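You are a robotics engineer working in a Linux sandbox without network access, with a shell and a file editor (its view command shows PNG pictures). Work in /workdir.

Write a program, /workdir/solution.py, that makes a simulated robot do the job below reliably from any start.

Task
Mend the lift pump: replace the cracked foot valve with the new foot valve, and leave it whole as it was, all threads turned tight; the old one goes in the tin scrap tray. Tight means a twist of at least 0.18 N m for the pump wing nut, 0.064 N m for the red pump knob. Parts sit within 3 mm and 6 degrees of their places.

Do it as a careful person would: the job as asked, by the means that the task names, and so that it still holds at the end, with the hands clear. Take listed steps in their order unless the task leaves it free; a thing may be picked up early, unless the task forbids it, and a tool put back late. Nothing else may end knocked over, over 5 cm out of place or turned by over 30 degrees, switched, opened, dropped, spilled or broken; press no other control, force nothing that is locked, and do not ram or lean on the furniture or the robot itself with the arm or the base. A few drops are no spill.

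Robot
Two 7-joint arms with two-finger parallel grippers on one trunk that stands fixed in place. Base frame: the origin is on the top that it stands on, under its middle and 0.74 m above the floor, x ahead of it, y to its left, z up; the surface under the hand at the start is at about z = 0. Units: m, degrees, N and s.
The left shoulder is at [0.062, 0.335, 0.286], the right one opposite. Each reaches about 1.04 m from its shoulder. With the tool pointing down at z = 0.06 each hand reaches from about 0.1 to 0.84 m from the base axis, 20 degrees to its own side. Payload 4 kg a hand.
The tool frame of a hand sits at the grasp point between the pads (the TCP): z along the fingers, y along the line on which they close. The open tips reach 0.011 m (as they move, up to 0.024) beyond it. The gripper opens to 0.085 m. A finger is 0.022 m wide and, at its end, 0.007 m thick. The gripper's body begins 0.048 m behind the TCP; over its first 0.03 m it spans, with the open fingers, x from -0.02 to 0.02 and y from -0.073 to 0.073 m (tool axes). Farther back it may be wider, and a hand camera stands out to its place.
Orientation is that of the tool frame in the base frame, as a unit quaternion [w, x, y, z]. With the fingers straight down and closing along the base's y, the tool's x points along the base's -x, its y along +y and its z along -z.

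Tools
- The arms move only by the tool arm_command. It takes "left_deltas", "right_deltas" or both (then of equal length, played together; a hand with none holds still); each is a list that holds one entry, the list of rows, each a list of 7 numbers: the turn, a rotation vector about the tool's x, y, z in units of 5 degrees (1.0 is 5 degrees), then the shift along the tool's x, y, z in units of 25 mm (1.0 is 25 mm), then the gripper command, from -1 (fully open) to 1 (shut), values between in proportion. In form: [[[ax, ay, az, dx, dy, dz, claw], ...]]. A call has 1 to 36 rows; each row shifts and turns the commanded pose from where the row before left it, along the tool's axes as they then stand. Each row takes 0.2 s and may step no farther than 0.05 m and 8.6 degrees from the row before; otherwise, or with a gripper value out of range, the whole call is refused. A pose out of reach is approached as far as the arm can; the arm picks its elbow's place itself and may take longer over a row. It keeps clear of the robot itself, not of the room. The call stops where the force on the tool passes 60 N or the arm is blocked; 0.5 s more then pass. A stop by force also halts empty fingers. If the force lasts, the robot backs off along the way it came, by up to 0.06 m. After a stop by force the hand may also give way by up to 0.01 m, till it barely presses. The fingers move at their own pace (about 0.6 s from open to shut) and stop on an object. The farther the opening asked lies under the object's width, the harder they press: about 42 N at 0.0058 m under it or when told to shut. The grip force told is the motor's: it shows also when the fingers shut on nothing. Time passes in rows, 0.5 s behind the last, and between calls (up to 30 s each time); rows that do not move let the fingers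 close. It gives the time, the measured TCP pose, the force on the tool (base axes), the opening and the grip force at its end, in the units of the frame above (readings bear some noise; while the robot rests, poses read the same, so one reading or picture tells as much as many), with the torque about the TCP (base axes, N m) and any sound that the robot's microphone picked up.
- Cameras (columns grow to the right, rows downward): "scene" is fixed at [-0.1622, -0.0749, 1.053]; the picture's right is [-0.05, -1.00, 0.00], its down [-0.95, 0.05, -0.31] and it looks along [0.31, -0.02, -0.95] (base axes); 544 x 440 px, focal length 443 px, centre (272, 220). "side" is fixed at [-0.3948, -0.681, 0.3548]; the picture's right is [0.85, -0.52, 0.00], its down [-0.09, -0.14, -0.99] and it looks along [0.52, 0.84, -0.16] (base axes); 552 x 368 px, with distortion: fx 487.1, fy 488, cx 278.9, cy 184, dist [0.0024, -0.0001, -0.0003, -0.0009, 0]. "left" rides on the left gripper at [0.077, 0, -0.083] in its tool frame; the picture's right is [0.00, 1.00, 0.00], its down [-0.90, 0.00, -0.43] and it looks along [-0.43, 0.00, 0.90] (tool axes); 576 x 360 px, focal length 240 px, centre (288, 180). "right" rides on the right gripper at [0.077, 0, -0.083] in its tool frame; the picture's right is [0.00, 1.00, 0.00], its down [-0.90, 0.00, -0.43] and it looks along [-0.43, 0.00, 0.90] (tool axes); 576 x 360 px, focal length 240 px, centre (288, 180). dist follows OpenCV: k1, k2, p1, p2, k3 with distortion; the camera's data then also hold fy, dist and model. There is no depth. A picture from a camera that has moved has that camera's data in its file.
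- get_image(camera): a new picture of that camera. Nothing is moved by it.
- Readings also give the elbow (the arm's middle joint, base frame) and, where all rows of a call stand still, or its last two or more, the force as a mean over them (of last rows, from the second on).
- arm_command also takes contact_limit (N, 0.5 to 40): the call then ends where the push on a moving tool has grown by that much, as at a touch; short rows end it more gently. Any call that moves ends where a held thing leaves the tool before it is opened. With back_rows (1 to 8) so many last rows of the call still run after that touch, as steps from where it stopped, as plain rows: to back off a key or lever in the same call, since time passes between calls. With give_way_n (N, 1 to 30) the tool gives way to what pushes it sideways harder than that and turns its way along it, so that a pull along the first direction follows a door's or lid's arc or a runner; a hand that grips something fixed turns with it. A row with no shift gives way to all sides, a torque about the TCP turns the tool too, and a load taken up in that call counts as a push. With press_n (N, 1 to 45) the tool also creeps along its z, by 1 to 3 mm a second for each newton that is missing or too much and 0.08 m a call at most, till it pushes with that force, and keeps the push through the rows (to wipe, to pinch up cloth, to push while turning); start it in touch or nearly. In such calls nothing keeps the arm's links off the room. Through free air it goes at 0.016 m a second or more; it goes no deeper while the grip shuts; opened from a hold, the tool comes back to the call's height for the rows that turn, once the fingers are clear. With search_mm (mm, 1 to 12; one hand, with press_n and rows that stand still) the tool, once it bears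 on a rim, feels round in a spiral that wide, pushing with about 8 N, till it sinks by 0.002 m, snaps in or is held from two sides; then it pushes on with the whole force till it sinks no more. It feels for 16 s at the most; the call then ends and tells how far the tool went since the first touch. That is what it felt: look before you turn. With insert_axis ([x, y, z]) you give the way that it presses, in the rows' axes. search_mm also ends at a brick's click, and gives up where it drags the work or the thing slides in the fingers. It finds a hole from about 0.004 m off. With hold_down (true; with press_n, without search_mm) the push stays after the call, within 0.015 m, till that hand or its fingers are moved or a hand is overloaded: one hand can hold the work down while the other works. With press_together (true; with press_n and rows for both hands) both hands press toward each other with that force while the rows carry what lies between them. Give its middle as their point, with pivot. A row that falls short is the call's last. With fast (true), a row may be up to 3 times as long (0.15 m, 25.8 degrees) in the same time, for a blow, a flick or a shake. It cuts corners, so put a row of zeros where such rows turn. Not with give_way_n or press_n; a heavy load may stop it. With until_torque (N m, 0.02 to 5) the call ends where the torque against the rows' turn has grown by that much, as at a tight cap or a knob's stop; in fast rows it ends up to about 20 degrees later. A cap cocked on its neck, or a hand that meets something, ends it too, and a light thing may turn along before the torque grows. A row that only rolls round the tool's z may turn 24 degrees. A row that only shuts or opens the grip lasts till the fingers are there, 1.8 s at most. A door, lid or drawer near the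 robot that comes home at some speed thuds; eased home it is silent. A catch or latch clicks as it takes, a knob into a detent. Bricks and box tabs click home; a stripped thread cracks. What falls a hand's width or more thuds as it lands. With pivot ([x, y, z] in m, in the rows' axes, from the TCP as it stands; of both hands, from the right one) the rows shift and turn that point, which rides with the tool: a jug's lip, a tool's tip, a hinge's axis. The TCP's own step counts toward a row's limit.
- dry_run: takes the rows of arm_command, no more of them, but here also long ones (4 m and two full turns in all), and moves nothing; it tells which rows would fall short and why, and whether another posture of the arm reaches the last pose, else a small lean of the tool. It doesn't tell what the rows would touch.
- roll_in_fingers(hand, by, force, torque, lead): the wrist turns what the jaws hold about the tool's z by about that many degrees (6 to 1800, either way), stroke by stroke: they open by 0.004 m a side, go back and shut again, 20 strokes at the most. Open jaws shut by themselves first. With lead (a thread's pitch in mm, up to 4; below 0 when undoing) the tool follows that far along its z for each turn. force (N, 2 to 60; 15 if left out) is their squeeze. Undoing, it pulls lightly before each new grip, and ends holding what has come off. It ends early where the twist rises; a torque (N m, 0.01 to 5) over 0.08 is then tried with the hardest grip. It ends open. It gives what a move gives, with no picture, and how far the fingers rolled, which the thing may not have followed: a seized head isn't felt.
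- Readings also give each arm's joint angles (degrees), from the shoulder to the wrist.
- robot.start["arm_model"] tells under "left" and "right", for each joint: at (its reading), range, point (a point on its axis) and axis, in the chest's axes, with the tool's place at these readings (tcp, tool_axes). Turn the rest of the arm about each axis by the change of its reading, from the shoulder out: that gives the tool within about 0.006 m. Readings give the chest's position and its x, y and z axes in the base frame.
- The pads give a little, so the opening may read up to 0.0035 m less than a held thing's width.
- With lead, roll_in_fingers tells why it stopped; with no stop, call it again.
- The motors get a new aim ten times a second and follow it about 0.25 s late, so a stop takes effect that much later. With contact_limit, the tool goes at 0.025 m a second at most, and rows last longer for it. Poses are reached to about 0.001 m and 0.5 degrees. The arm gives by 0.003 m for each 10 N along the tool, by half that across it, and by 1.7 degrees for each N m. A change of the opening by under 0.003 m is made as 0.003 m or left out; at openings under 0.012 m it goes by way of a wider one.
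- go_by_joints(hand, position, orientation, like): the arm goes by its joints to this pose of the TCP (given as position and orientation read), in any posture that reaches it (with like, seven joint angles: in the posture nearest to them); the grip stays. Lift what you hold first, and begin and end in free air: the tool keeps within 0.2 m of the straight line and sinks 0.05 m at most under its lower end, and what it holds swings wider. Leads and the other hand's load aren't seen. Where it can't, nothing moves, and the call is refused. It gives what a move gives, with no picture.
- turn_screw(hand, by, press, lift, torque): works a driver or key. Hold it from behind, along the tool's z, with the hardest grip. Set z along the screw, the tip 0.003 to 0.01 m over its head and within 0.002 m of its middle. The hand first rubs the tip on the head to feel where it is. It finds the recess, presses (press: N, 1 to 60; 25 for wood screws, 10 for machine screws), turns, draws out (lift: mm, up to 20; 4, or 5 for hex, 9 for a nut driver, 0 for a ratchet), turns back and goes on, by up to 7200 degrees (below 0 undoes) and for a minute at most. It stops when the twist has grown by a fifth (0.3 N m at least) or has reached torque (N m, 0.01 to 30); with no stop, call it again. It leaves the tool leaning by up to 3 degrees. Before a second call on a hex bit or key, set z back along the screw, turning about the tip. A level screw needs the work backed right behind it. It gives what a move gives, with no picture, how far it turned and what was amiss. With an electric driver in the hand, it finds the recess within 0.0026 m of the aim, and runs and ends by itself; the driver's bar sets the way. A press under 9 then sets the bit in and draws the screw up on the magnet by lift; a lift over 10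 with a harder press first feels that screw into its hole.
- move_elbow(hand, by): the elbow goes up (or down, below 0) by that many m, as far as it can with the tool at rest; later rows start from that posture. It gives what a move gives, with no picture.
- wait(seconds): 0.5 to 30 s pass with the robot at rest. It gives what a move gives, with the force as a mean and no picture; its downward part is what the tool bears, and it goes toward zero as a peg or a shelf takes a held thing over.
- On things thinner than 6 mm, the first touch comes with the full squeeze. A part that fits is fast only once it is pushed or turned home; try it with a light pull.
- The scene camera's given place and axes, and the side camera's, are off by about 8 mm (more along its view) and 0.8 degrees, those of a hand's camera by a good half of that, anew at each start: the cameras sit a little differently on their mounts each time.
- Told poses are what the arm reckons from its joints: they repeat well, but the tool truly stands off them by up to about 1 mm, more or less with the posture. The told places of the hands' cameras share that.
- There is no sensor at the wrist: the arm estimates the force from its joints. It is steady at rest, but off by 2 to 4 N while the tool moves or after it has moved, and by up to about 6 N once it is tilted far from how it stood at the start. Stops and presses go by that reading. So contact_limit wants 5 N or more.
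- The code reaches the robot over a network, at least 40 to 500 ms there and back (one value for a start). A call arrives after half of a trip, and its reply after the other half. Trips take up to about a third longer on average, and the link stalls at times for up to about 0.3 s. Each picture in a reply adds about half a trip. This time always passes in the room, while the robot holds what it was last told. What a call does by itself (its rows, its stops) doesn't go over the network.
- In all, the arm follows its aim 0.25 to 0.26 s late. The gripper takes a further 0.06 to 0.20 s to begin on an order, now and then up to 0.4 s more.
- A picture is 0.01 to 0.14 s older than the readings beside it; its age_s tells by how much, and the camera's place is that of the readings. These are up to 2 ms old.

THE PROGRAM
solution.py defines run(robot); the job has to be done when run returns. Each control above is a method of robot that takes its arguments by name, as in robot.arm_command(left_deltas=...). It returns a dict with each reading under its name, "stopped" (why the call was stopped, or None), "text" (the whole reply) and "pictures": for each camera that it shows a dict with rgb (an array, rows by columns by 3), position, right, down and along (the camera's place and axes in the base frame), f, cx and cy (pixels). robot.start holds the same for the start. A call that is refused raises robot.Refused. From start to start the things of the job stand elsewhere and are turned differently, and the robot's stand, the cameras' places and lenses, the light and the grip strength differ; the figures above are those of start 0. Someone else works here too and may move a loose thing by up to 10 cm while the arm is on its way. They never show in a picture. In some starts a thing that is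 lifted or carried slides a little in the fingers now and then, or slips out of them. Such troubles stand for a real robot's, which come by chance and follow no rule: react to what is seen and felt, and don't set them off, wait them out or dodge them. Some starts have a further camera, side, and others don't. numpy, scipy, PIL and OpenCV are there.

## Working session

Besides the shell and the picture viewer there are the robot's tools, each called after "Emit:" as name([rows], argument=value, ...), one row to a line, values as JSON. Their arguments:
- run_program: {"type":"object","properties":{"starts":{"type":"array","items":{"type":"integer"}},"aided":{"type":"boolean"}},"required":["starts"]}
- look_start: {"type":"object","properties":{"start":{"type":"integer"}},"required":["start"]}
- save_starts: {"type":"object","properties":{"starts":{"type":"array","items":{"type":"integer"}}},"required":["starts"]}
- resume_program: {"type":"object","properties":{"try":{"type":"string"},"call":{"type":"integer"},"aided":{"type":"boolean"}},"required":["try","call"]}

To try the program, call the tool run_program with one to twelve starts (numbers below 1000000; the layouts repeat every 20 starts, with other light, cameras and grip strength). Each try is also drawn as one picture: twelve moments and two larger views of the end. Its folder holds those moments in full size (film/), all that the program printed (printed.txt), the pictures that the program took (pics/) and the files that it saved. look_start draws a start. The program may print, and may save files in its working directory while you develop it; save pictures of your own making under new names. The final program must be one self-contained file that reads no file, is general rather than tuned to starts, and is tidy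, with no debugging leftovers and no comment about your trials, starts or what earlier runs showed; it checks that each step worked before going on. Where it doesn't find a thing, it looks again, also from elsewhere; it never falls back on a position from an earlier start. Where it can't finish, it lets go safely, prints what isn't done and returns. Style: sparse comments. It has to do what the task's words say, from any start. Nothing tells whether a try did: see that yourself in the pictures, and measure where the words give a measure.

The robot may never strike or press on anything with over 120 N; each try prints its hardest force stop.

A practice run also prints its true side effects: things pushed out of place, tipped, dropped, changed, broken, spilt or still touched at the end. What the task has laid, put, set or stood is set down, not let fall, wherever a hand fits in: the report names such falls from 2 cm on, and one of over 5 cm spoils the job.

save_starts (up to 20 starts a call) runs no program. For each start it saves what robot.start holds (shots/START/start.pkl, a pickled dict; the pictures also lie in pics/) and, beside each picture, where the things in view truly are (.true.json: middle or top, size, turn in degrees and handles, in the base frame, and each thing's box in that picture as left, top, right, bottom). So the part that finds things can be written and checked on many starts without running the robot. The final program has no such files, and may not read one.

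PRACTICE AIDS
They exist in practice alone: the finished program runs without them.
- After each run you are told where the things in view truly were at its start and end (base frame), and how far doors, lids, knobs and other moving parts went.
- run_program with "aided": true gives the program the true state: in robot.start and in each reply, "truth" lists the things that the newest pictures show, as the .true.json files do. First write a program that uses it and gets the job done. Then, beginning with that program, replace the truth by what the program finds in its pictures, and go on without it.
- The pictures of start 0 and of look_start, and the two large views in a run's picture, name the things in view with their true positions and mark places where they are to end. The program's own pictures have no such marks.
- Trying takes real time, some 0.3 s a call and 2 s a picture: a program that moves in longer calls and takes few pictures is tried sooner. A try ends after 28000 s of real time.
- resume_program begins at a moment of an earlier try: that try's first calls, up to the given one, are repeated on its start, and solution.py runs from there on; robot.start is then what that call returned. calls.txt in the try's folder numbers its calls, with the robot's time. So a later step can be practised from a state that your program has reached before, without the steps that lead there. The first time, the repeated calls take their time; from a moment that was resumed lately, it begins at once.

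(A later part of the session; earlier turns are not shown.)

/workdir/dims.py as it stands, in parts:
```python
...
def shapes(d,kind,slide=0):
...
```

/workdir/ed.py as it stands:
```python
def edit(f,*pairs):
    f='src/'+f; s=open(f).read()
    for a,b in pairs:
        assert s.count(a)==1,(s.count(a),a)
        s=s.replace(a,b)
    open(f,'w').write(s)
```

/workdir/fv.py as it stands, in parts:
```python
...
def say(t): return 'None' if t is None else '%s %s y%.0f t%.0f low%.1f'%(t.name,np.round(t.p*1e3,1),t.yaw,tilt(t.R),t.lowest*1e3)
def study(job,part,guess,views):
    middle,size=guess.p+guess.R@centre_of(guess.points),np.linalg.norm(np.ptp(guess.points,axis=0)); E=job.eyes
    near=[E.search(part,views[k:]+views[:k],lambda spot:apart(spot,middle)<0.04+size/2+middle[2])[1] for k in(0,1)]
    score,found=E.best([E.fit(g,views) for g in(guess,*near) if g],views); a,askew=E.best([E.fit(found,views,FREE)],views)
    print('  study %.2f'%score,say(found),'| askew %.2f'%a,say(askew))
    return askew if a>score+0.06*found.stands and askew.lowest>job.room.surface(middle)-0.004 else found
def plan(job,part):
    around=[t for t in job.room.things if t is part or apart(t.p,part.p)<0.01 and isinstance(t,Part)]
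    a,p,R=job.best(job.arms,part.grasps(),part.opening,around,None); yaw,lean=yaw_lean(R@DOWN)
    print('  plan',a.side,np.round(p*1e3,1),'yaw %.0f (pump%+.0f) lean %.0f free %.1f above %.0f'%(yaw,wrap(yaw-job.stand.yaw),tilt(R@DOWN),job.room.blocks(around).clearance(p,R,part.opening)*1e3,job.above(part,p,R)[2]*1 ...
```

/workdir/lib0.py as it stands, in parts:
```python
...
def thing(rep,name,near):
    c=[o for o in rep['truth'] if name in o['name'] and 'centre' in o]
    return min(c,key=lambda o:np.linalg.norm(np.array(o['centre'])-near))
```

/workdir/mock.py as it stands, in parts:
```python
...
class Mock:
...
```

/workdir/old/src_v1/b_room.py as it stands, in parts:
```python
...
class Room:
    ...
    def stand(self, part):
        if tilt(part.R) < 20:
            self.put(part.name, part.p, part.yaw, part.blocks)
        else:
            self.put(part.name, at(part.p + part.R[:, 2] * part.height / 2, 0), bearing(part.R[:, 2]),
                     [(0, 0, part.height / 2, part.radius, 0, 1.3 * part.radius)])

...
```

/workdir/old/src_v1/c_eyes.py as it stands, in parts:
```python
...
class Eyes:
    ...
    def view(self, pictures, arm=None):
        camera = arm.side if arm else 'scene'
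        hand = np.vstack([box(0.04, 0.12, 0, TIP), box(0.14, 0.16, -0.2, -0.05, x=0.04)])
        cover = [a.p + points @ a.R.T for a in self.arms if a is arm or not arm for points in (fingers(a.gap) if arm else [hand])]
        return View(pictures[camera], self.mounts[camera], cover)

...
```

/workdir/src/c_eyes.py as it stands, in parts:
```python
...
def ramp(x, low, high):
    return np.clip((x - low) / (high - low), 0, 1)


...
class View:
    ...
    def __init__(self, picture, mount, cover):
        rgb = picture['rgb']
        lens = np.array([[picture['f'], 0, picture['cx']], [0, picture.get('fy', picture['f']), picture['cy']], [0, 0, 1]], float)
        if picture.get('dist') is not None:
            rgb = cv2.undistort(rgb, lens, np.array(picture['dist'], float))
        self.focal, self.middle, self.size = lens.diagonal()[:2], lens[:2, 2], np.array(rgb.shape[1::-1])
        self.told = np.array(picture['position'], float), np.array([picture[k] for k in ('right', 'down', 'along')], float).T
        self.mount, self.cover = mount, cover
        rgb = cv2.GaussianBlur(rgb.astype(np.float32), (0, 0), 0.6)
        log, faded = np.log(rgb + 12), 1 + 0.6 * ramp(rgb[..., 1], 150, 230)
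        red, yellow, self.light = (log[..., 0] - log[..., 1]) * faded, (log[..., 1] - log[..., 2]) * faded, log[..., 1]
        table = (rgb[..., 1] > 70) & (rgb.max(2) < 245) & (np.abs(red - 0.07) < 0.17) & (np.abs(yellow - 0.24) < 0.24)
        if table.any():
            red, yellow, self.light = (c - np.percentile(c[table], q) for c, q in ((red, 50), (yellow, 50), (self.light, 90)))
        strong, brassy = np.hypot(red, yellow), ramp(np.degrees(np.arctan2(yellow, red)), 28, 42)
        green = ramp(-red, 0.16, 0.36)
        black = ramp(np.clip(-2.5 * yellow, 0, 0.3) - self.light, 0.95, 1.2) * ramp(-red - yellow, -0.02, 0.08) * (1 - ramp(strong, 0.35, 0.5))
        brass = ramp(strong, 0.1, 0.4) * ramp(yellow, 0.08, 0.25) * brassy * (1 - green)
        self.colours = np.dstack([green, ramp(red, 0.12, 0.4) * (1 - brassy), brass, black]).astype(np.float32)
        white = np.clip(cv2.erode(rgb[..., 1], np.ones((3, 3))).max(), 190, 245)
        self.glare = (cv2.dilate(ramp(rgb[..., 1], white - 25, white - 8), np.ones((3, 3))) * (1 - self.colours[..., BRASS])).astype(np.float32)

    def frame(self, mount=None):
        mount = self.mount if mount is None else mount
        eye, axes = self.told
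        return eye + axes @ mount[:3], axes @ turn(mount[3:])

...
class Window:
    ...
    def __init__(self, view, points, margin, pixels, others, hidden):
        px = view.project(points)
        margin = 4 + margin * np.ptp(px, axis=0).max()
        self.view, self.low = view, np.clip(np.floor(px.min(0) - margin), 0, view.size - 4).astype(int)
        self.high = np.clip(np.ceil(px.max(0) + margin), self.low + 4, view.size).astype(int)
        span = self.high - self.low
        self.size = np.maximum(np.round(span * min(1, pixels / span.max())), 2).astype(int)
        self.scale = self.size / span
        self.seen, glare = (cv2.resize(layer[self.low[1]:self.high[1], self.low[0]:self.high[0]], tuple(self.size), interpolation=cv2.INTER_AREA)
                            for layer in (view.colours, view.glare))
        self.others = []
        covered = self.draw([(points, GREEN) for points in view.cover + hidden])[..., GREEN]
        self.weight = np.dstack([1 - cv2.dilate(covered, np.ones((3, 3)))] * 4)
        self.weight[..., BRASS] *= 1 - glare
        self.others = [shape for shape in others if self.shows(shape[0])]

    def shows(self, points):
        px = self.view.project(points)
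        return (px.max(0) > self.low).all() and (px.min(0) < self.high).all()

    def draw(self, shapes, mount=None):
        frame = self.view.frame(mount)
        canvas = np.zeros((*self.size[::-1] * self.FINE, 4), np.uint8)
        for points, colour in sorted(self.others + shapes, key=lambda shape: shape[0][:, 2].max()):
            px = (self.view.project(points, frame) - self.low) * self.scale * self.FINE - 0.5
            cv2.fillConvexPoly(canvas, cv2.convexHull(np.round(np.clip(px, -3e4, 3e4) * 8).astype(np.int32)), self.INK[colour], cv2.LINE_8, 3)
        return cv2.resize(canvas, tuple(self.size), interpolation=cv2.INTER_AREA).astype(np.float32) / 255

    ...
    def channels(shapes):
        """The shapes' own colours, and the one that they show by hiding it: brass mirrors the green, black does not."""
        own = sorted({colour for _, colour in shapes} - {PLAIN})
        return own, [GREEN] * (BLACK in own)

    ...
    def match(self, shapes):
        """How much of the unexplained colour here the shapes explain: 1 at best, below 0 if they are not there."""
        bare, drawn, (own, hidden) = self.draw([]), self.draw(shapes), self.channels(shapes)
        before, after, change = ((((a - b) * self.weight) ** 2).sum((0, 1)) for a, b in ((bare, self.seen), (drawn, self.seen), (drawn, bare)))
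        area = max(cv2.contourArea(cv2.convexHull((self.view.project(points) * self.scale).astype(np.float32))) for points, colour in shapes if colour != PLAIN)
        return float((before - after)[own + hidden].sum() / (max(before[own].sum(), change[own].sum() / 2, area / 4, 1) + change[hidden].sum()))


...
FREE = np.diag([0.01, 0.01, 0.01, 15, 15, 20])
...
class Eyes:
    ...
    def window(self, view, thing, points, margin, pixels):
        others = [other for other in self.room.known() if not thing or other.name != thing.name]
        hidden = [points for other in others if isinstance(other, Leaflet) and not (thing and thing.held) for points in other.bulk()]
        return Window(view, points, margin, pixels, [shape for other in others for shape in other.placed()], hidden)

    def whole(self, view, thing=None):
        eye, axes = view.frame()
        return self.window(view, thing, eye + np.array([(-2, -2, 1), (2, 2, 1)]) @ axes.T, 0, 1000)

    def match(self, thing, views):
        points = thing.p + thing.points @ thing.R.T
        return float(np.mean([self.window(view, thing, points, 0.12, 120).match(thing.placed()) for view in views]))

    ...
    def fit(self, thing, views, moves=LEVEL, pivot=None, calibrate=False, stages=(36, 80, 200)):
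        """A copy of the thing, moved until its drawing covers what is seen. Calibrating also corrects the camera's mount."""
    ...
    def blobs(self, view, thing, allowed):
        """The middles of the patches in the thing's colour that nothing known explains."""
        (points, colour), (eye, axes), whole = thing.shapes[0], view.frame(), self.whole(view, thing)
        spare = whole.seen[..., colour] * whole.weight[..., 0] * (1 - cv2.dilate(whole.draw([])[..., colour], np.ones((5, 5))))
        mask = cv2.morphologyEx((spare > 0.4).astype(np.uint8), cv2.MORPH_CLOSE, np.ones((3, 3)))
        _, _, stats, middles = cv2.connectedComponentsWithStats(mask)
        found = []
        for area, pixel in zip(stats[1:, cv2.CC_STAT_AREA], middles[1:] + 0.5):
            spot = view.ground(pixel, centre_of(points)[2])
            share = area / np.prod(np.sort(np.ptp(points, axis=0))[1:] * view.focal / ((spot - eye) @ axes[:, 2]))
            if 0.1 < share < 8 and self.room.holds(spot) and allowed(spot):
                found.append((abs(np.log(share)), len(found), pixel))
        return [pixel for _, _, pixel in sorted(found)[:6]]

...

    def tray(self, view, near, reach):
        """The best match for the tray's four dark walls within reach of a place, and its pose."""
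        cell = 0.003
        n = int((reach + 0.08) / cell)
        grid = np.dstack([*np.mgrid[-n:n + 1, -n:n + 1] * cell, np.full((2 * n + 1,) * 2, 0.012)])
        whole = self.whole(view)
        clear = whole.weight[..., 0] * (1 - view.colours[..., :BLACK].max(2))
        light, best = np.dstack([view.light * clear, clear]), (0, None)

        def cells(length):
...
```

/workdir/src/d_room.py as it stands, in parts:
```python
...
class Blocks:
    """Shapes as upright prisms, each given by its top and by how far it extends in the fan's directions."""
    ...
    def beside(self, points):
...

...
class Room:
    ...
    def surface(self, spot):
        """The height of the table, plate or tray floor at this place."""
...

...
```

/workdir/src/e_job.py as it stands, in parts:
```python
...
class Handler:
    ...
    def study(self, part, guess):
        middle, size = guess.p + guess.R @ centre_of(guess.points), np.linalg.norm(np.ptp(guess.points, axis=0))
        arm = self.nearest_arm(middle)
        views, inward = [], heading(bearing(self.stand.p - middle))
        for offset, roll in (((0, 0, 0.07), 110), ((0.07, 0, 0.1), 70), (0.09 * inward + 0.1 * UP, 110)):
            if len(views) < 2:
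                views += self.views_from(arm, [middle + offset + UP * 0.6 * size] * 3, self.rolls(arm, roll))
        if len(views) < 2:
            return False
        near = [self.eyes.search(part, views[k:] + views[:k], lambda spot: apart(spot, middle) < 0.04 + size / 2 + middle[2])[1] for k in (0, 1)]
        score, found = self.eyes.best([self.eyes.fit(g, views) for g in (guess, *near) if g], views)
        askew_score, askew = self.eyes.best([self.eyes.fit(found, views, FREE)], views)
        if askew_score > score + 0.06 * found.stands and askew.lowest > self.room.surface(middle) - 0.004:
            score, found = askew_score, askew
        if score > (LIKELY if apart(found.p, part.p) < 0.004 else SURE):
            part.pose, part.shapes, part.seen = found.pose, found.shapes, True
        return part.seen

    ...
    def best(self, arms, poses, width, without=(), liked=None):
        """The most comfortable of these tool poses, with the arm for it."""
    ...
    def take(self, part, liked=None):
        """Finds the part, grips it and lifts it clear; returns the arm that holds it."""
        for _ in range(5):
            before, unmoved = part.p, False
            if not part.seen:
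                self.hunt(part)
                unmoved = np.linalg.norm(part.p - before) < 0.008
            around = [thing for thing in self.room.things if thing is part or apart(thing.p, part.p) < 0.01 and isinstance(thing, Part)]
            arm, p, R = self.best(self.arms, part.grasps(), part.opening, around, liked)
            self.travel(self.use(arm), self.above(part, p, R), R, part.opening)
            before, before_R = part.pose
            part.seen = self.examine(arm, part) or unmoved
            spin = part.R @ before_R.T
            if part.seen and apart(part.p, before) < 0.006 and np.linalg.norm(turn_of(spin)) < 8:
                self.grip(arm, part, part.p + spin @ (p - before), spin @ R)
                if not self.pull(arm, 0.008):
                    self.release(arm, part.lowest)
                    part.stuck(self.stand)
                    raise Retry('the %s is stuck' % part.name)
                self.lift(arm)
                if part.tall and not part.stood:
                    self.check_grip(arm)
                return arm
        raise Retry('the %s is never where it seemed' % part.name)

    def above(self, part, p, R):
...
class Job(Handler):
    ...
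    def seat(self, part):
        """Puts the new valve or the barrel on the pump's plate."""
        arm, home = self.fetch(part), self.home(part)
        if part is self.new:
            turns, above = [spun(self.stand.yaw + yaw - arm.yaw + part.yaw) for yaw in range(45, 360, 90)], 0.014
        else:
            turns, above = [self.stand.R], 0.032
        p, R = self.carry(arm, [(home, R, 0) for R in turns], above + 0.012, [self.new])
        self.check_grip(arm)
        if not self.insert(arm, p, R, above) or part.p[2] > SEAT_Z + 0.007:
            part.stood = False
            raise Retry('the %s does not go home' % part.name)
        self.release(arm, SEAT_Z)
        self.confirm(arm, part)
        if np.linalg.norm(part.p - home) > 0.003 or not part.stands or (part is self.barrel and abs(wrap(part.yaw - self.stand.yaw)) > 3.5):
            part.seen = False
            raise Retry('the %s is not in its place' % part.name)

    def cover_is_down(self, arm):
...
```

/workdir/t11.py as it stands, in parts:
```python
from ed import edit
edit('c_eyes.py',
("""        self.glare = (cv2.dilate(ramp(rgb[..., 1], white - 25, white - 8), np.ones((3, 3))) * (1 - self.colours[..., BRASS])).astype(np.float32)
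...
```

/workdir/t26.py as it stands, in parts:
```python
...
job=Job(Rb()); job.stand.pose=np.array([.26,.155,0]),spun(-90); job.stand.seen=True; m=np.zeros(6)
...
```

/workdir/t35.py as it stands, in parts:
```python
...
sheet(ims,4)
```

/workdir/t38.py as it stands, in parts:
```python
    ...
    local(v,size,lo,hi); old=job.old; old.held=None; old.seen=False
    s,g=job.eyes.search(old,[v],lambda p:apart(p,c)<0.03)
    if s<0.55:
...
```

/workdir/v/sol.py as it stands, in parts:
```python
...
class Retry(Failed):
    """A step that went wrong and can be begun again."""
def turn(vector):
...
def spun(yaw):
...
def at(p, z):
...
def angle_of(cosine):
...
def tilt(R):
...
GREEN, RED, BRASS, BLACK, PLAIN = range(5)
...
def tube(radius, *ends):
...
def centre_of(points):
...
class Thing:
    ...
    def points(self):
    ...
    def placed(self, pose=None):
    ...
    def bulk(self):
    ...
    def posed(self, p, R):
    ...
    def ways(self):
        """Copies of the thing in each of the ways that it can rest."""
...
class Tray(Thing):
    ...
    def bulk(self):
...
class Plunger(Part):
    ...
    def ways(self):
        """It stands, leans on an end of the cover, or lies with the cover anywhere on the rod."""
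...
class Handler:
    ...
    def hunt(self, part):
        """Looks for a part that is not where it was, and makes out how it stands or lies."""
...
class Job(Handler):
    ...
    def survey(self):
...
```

View /workdir/v/a.png

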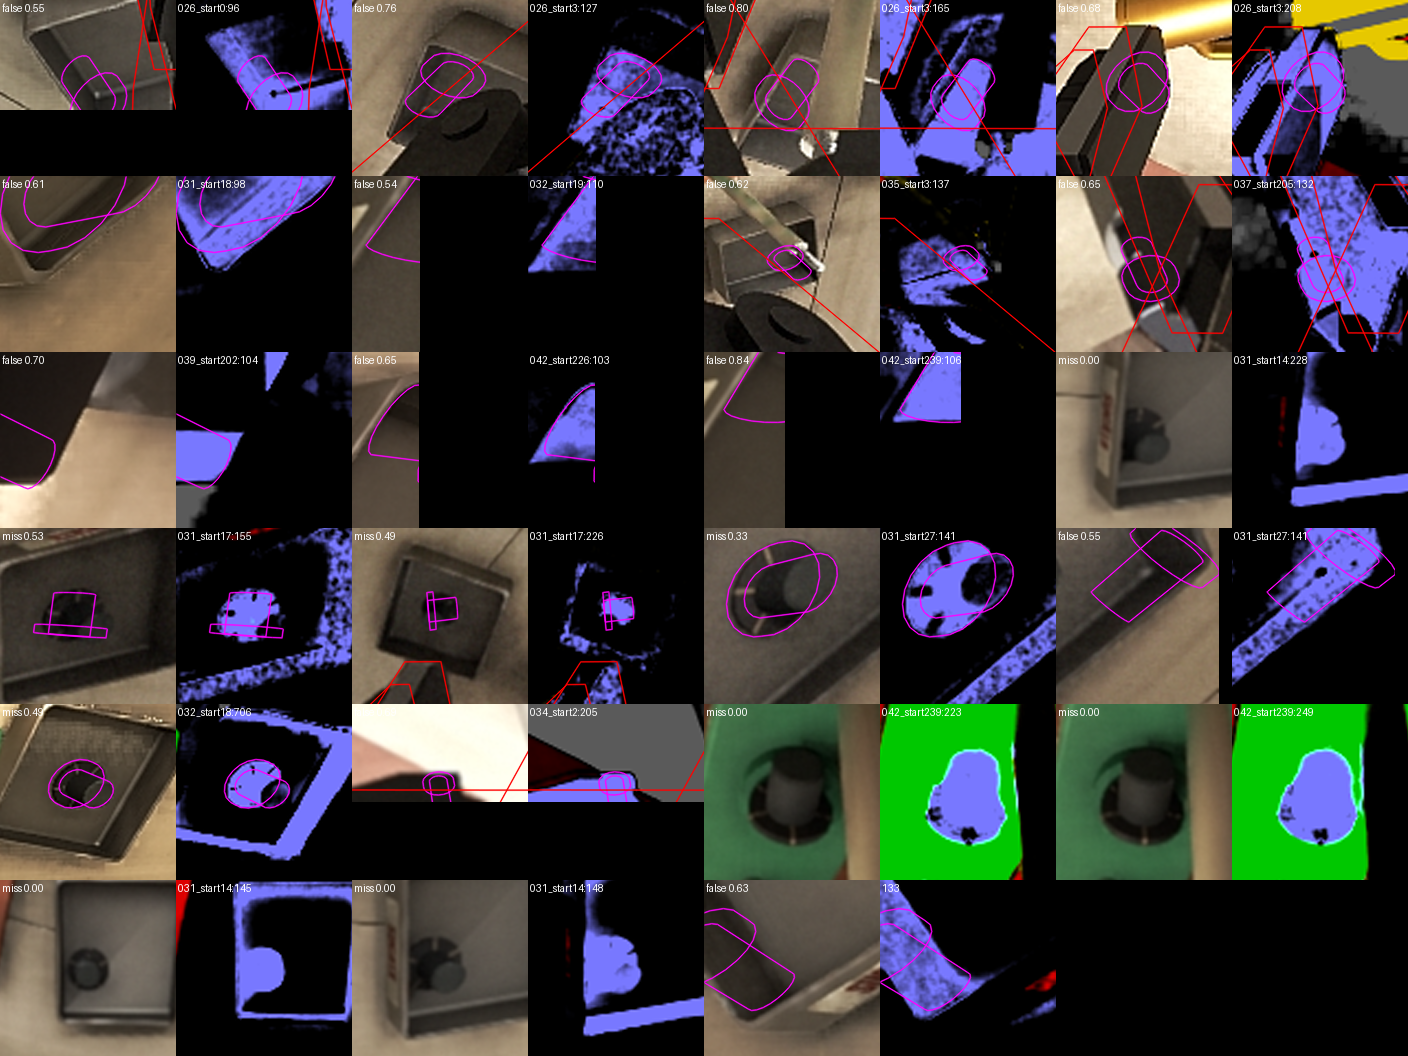

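```bash
cd /workdir && python3 - <<'EOF'
from ed import edit
edit('c_eyes.py',("""        mask = cv2.morphologyEx((spare > 0.4).astype(np.uint8), cv2.MORPH_CLOSE, np.ones((3, 3)))
""","""        mask = cv2.morphologyEx((spare > 0.4).astype(np.uint8), cv2.MORPH_CLOSE, np.ones((3, 3)))
        if colour == BLACK:
            mask = cv2.morphologyEx(mask, cv2.MORPH_OPEN, view.square(0.009))
"""),
("""    def frame(self, mount=None):
""","""    def square(self, side):
        \"\"\"A patch of pixels that is about this wide on the table.\"\"\"
        return np.ones((int(self.focal[0] * side / max(self.told[0][2] - 0.03, 0.1)) | 1,) * 2, np.uint8)

    def frame(self, mount=None):
"""))
EOF
export OMP_NUM_THREADS=1 OPENBLAS_NUM_THREADS=1; sed -i 's/lambda p:apart(p,c)<0.03)/lambda p:apart(p,c)<0.04)/' t37.py t38.py; time timeout 570 python3 t37.py "[(0,0,0),(0.045,0.05,0.3),(0.045,0.15,0.4),(0.045,0.25,0.45),(0.06,0.2,0.45)]"
```

```text
0 0 0
  seat        n34 true [0.62 0.7  0.77 0.82] err [1.1 7.3 9.1] false [0.34 0.65 0.76]
  tray        n35 true [-0.08  0.    0.76  0.94] err [ 7.1 99.  99. ] false [0.11 0.34 0.77]
  seat_lying  n 7 true [0.66 0.68 0.73 0.78] err [8.5 8.7 9.8] false [0. 0. 0.]
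  table       n 5 true [0.   0.   0.6  0.68] err [ 8.1 99.  99. ] false [0.22 0.25 0.31]
  tray_lying  n 1 true [0.65 0.65 0.65 0.65] err [8.8 8.8 8.8] false [0.46 0.46 0.46]
  246         n 9 true [0.   0.66 0.68 0.86] err [ 6.5  7.3 99. ] false [0.22 0.49 0.78]
  228         n16 true [0.66 0.69 0.75 0.84] err [1.1 3.2 3.7] false [0.01 0.38 0.56]
0.045 0.05 0.3
  seat        n34 true [0.62 0.7  0.77 0.82] err [1.1 7.3 9.1] false [0.44 0.65 0.77]
  tray        n35 true [0.   0.55 0.85 0.95] err [ 3.4 11.1 99. ] false [0.22 0.36 0.61]
  seat_lying  n 7 true [0.66 0.68 0.73 0.78] err [8.6 8.7 9.8] false [0.   0.05 0.51]
  table       n 5 true [0.   0.36 0.62 0.68] err [ 6.7 44.4 99. ] false [0.22 0.36 0.38]
  tray_lying  n 1 true [0.65 0.65 0.65 0.65] err [9. 9. 9.] false [0.46 0.46 0.46]
  246         n 9 true [0.65 0.67 0.7  0.86] err [4.4 7.1 7.5] false [0.48 0.49 0.78]
  228         n16 true [0.66 0.69 0.75 0.84] err [1.1 3.2 3.7] false [0.09 0.52 0.56]
0.045 0.15 0.4
  seat        n34 true [0.62 0.7  0.77 0.81] err [1.2 7.3 9.1] false [0.38 0.65 0.76]
  tray        n35 true [0.   0.76 0.88 0.95] err [ 3.   5.2 99. ] false [0.19 0.31 0.59]
  seat_lying  n 7 true [0.66 0.68 0.73 0.78] err [8.2 8.8 8.9] false [0.   0.25 0.41]
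  table       n 5 true [0.58 0.59 0.68 0.7 ] err [5.  7.5 8.1] false [0.29 0.4  0.49]
  tray_lying  n 1 true [0.65 0.65 0.65 0.65] err [9. 9. 9.] false [0.46 0.46 0.46]
  246         n 9 true [0.65 0.67 0.7  0.86] err [4.4 7.2 7.4] false [0.33 0.49 0.64]
  228         n16 true [0.66 0.69 0.75 0.84] err [1.1 3.2 3.7] false [0.09 0.52 0.56]
0.045 0.25 0.45
  seat        n34 true [0.62 0.7  0.77 0.82] err [1.1 7.3 9.1] false [0.4  0.68 0.76]
  tray        n35 true [0.54 0.79 0.88 0.95] err [ 3.2  5.1 11.6] false [0.16 0.33 0.58]
  seat_lying  n 7 true [0.66 0.68 0.73 0.78] err [8.5 8.9 9.7] false [0.   0.31 0.38]
  table       n 5 true [0.6  0.63 0.69 0.74] err [5.  7.4 8.1] false [0.27 0.45 0.55]
  tray_lying  n 1 true [0.66 0.66 0.66 0.66] err [8.6 8.6 8.6] false [0.48 0.48 0.48]
  246         n 9 true [0.65 0.67 0.71 0.86] err [4.2 7.  7.3] false [0.46 0.49 0.63]
  228         n16 true [0.66 0.69 0.75 0.84] err [1.1 3.2 3.7] false [0.06 0.52 0.56]
0.06 0.2 0.45
  seat        n34 true [0.62 0.7  0.77 0.81] err [1.1 7.3 9.1] false [0.36 0.64 0.76]
  tray        n35 true [0.   0.   0.86 0.95] err [ 4.3 99.  99. ] false [0.23 0.36 0.77]
  seat_lying  n 7 true [0.67 0.68 0.73 0.78] err [8.5 8.9 9.7] false [0. 0. 0.]
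  table       n 5 true [0.   0.36 0.68 0.71] err [ 6.6 44.4 99. ] false [0.23 0.27 0.29]
  tray_lying  n 1 true [0.65 0.65 0.65 0.65] err [8.8 8.8 8.8] false [0.46 0.46 0.46]
  246         n 9 true [0.65 0.67 0.7  0.86] err [4.4 7.2 7.7] false [0.33 0.49 0.64]
  228         n16 true [0.66 0.69 0.75 0.84] err [1.1 3.2 3.7] false [0.18 0.52 0.56]
real	3m31.034s
user	3m31.287s
sys	0m2.727s
```

```bash
cd /workdir && cat > t39.py <<'EOF'
"""recognition of leaning parts in the mock"""
import sys, mock, numpy as np, cv2, time
S=mock.S
def one(n):
    cv2.setNumThreads(1); m=mock.Mock(n); job=S.Job(m); job.survey(); out=[]
    for k,part,far in ((2,job.plunger,(0.3,0.1)),(3,job.barrel,(-0.3,0.1))):
        h=m.O[k]; h.p=S.at(m.stand.p+m.stand.R@[*far,0],0); h.shapes=h.ways()[0].shapes; part.pose=h.pose; part.shapes=h.shapes
    for k,part in ((3,job.barrel),(2,job.plunger),(5,job.new),(0,job.nuts[0])):
        h=m.O[k]; h.undone=None; keep=h.pose,part.pose
        for _ in range(2):
            for _ in range(100):
                p=S.at(m.stand.p+m.rng.uniform(-.17,.17,3),0); d=S.Blocks(S.BODY+[q for t in[m.stand,m.tray,m.leaf,*m.O] if t is not h for q in t.bulk()]).beside(p[None]).min()
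                if (0.035<d<0.07 if part.tall else 0.015<d<0.03) and p[0]>.08: break
            R=S.spun(m.rng.uniform(0,360))@S.turn([m.rng.uniform(15,70),0,0])@S.spun(m.rng.uniform(0,360))
            h.pose=S.at(p,-(h.points@R[2]).min()),R; part.p=h.p+[.02,0,.1]; t=time.time()
            try: job.hunt(part); e=np.linalg.norm(part.p+part.R[:,2]*part.waist-h.p-h.R[:,2]*h.waist); a=S.angle_of(part.R[:,2]@h.R[:,2])
            except S.Failed: e=a=99
            ok=e<(.008 if part.tall else .005) and a<(15 if part.tall else 30)
            out.append((part.name[:5],ok,time.time()-t))
            if not ok and len(sys.argv)>2: print(n,part.name,'tilt %.0f -> %.0f e %.1f a %.0f'%(S.tilt(h.R),S.tilt(part.R),e*1e3,a),flush=True)
        h.pose,part.pose=keep; part.shapes=h.shapes; part.seen=True
    return out
if __name__=='__main__':
    R=sum(map(one,range(int(sys.argv[1]))),[])
    for key in sorted({r[0] for r in R}):
        a=np.array([r[1:] for r in R if r[0]==key]); print(key,int(a[:,0].sum()),'/',len(a),'%.1fs'%a[:,1].mean())
EOF
python3 - <<'EOF'
from ed import edit
edit('c_eyes.py',("""        black = ramp(np.clip(-2.5 * yellow, 0, 0.3) - self.light, 0.95, 1.2) * ramp(-red - yellow, -0.02, 0.08) * (1 - ramp(strong, 0.35, 0.5))
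""","""        black = ramp(np.clip(-2.5 * yellow, 0, 0.3) - self.light, 0.95, 1.2) * ramp(-red - yellow, -0.02, 0.08) * (1 - ramp(strong, 0.35, 0.5))
        black *= ramp(cv2.morphologyEx(self.light, cv2.MORPH_BLACKHAT, self.square(0.045)), 0.25, 0.45)
"""),
("""beside the lit table. Glare may be brass or not.\"\"\"""","""beside the lit table.

    Black counts only in patches that are darker than what is around them. Glare may be brass or not.
    \"\"\""""))
EOF
export OMP_NUM_THREADS=1 OPENBLAS_NUM_THREADS=1; time timeout 570 python3 t39.py 12 v
```

```text
0 plunger tilt 50 -> 57 e 8.6 a 7
0 plunger tilt 49 -> 57 e 99000.0 a 99
0 new valve tilt 61 -> 153 e 18.8 a 129
0 new valve tilt 65 -> 130 e 17.9 a 132
1 new valve tilt 50 -> 155 e 20.1 a 133
2 plunger tilt 69 -> 111 e 204.0 a 179
2 new valve tilt 68 -> 160 e 20.1 a 123
3 new valve tilt 30 -> 180 e 19.6 a 150
3 new valve tilt 66 -> 109 e 18.0 a 130
4 new valve tilt 68 -> 107 e 17.6 a 131
4 new valve tilt 56 -> 140 e 17.9 a 130
5 new valve tilt 41 -> 180 e 20.3 a 139
5 new valve tilt 45 -> 155 e 19.4 a 136
5 first wing nut tilt 55 -> 7 e 7.7 a 56
6 plunger tilt 27 -> 118 e 126.0 a 91
6 plunger tilt 24 -> 139 e 120.8 a 115
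7 plunger tilt 20 -> 0 e 99000.0 a 99
7 new valve tilt 67 -> 106 e 17.9 a 130
8 plunger tilt 42 -> 56 e 99000.0 a 99
8 new valve tilt 32 -> 180 e 19.6 a 148
9 new valve tilt 57 -> 137 e 17.7 a 130
10 plunger tilt 64 -> 0 e 99000.0 a 99
10 new valve tilt 62 -> 108 e 17.8 a 130
10 new valve tilt 34 -> 180 e 19.8 a 146
11 new valve tilt 32 -> 180 e 19.8 a 148
barre 24 / 24 2.9s
first 23 / 24 1.6s
new v 8 / 24 1.6s
plung 16 / 24 8.0s
real	6m48.801s
user	6m37.836s
sys	0m5.634s
```

```bash
cd /workdir && python3 - <<'EOF'
from ed import edit
edit('c_eyes.py',
("""        self.others = [shape for shape in others if self.shows(shape[0])]
""","""        self.others = [shape for shape in others if self.shows(shape[0])]
        self.bare = self.draw([])
"""),
("bare, drawn, (own, hidden) = self.draw([]), self.draw(shapes), self.channels(shapes)","bare, drawn, (own, hidden) = self.bare, self.draw(shapes), self.channels(shapes)"),
("cv2.dilate(whole.draw([])[..., colour]","cv2.dilate(whole.bare[..., colour]"),
("""    def tray(self, view, near, reach):
""","""    def leaning(self, thing, views):
        \"\"\"Fits for a thing that may lean on something: from the three likeliest ways of turning it about its mark.\"\"\"
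        spot, way = thing.mark, thing.ways()[0]
        mark = centre_of(way.shapes[0][0])
        windows = [self.window(view, thing, spot + tube(np.linalg.norm(way.points - mark, axis=1).max(), (0, 0, 0)), 0, 60) for view in views]

        def score(R):
            return sum(window.match(way.placed((spot - R @ mark, R))) for window in windows)

        axes = [spun(yaw) @ turn([lean, 0, 0]) for lean in (22, 45, 68, 140) for yaw in range(0, 360, 30)]
        turns = sorted([max((R @ spun(roll) for roll in range(0, 360, 72)), key=score) for R in axes], key=score)
        return [self.fit(way.posed(spot - R @ mark, R), views, FREE) for R in turns[-3:]]

    def tray(self, view, near, reach):
"""))
edit('e_job.py',
("""        askew_score, askew = self.eyes.best([self.eyes.fit(found, views, FREE)], views)
        if askew_score > score + 0.06 * found.stands and askew.lowest > self.room.surface(middle) - 0.004:
            score, found = askew_score, askew
""","""        free, floor = self.eyes.fit(found, views, FREE), self.room.surface(middle) - 0.004 - 0.004 * part.tall
        for guesses, margin in (([free], 0.06 * found.stands), (self.eyes.leaning(free, views), 0.06)):
            askew_score, askew = self.eyes.best([g for g in guesses if g.lowest > floor], views)
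            if askew and askew_score > score + margin:
                score, found = askew_score, askew
"""),
("""        raise Retry('the %s is never where it seemed' % part.name)
""","""        part.seen = False
        raise Retry('the %s is never where it seemed' % part.name)
"""))
s=open('fv.py').read()
a=s.index("    score,found=E.best([E.fit(g,views) for g in(guess"); b=s.index("def plan")
s=s[:a]+"""    score,found=E.best([E.fit(g,views) for g in(guess,*near) if g],views); free,floor=E.fit(found,views,FREE),job.room.surface(middle)-.004-.004*part.tall
    print('  study %.2f'%score,say(found))
    for guesses,margin in(([free],.06*found.stands),(E.leaning(free,views),.06)):
        a,askew=E.best([g for g in guesses if g.lowest>floor],views); print('     askew %.2f'%a,say(askew))
        if askew and a>score+margin: score,found=a,askew
    return found
"""+s[b:]
open('fv.py','w').write(s)
EOF
export OMP_NUM_THREADS=1 OPENBLAS_NUM_THREADS=1; time python3 t35.py
```

```text
[(5, 'scene'), (11, 'left'), (14, 'left'), (17, 'left'), (20, 'left'), (30, 'left'), (39, 'left'), (44, 'left')]
pump [4.55930474e-01 8.78008131e-02 1.38777878e-17] 179.74702340886057 0.9197580218315125
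296 0.6365467309951782 barrel [410.4  13.5  -0. ] y-21 t0 low-0.0
  study 0.59 barrel [410.7  11.8  -0. ] y-16 t0 low-0.0
     askew 0.70 barrel [398.5 -24.6   8.3] y-15 t33 low-4.6
     askew 0.83 barrel [398.2 -26.   12.1] y178 t33 low-0.9
  plan left [412.   15.3  91. ] yaw -108 (pump+72) lean 0 free 11.6 above 145
   ex 308 0.92 barrel [398.2 -25.6  12.1] y178 t33 low-0.9
  plan left [412.1  15.6  91. ] yaw -109 (pump+72) lean 0 free 12.1 above 145
   ex 311 0.93 barrel [398.  -26.8  12.1] y178 t33 low-0.9
  plan left [412.   14.3  91. ] yaw -109 (pump+71) lean 0 free 12.0 above 145
   ex 314 0.91 barrel [397.8 -26.   12.1] y178 t33 low-0.9
  plan left [411.8  15.2  91. ] yaw -109 (pump+71) lean 0 free 11.9 above 145
   ex 317 0.92 barrel [398.1 -25.7  12.1] y177 t33 low-0.9
  plan left [412.3  15.3  91. ] yaw -109 (pump+71) lean 0 free 12.8 above 145
326 0.8532286834716797 barrel [390.1 -39.8  25. ] y-27 t90 low-0.0
  study 0.37 barrel [407.1  11.1  -0. ] y-11 t0 low-0.0
     askew 0.46 barrel [398.3 -24.8   8. ] y-11 t32 low-4.5
     askew 0.67 barrel [397.8 -25.7  11.6] y179 t31 low-0.8
  plan left [408.8  14.   91.9] yaw 75 (pump-105) lean 0 free 29.9 above 146
   ex 338 0.90 barrel [397.6 -25.3  11.6] y179 t31 low-0.8
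  plan left [408.7  14.4  91.9] yaw 74 (pump-105) lean 0 free 29.9 above 146
   ex 341 0.92 barrel [397.8 -26.7  11.6] y-180 t31 low-0.8
  plan left [408.1  13.1  91.9] yaw 76 (pump-104) lean 0 free 29.9 above 146
   ex 344 0.89 barrel [397.6 -25.7  11.6] y179 t31 low-0.8
  plan left [408.7  14.   91.9] yaw 74 (pump-105) lean 0 free 29.9 above 146
   ex 347 0.95 barrel [397.8 -26.6  11.6] y-180 t31 low-0.8
  plan left [408.1  13.3  91.9] yaw 76 (pump-104) lean 0 free 29.9 above 146
real	0m13.528s
user	0m13.188s
sys	0m0.274s
```

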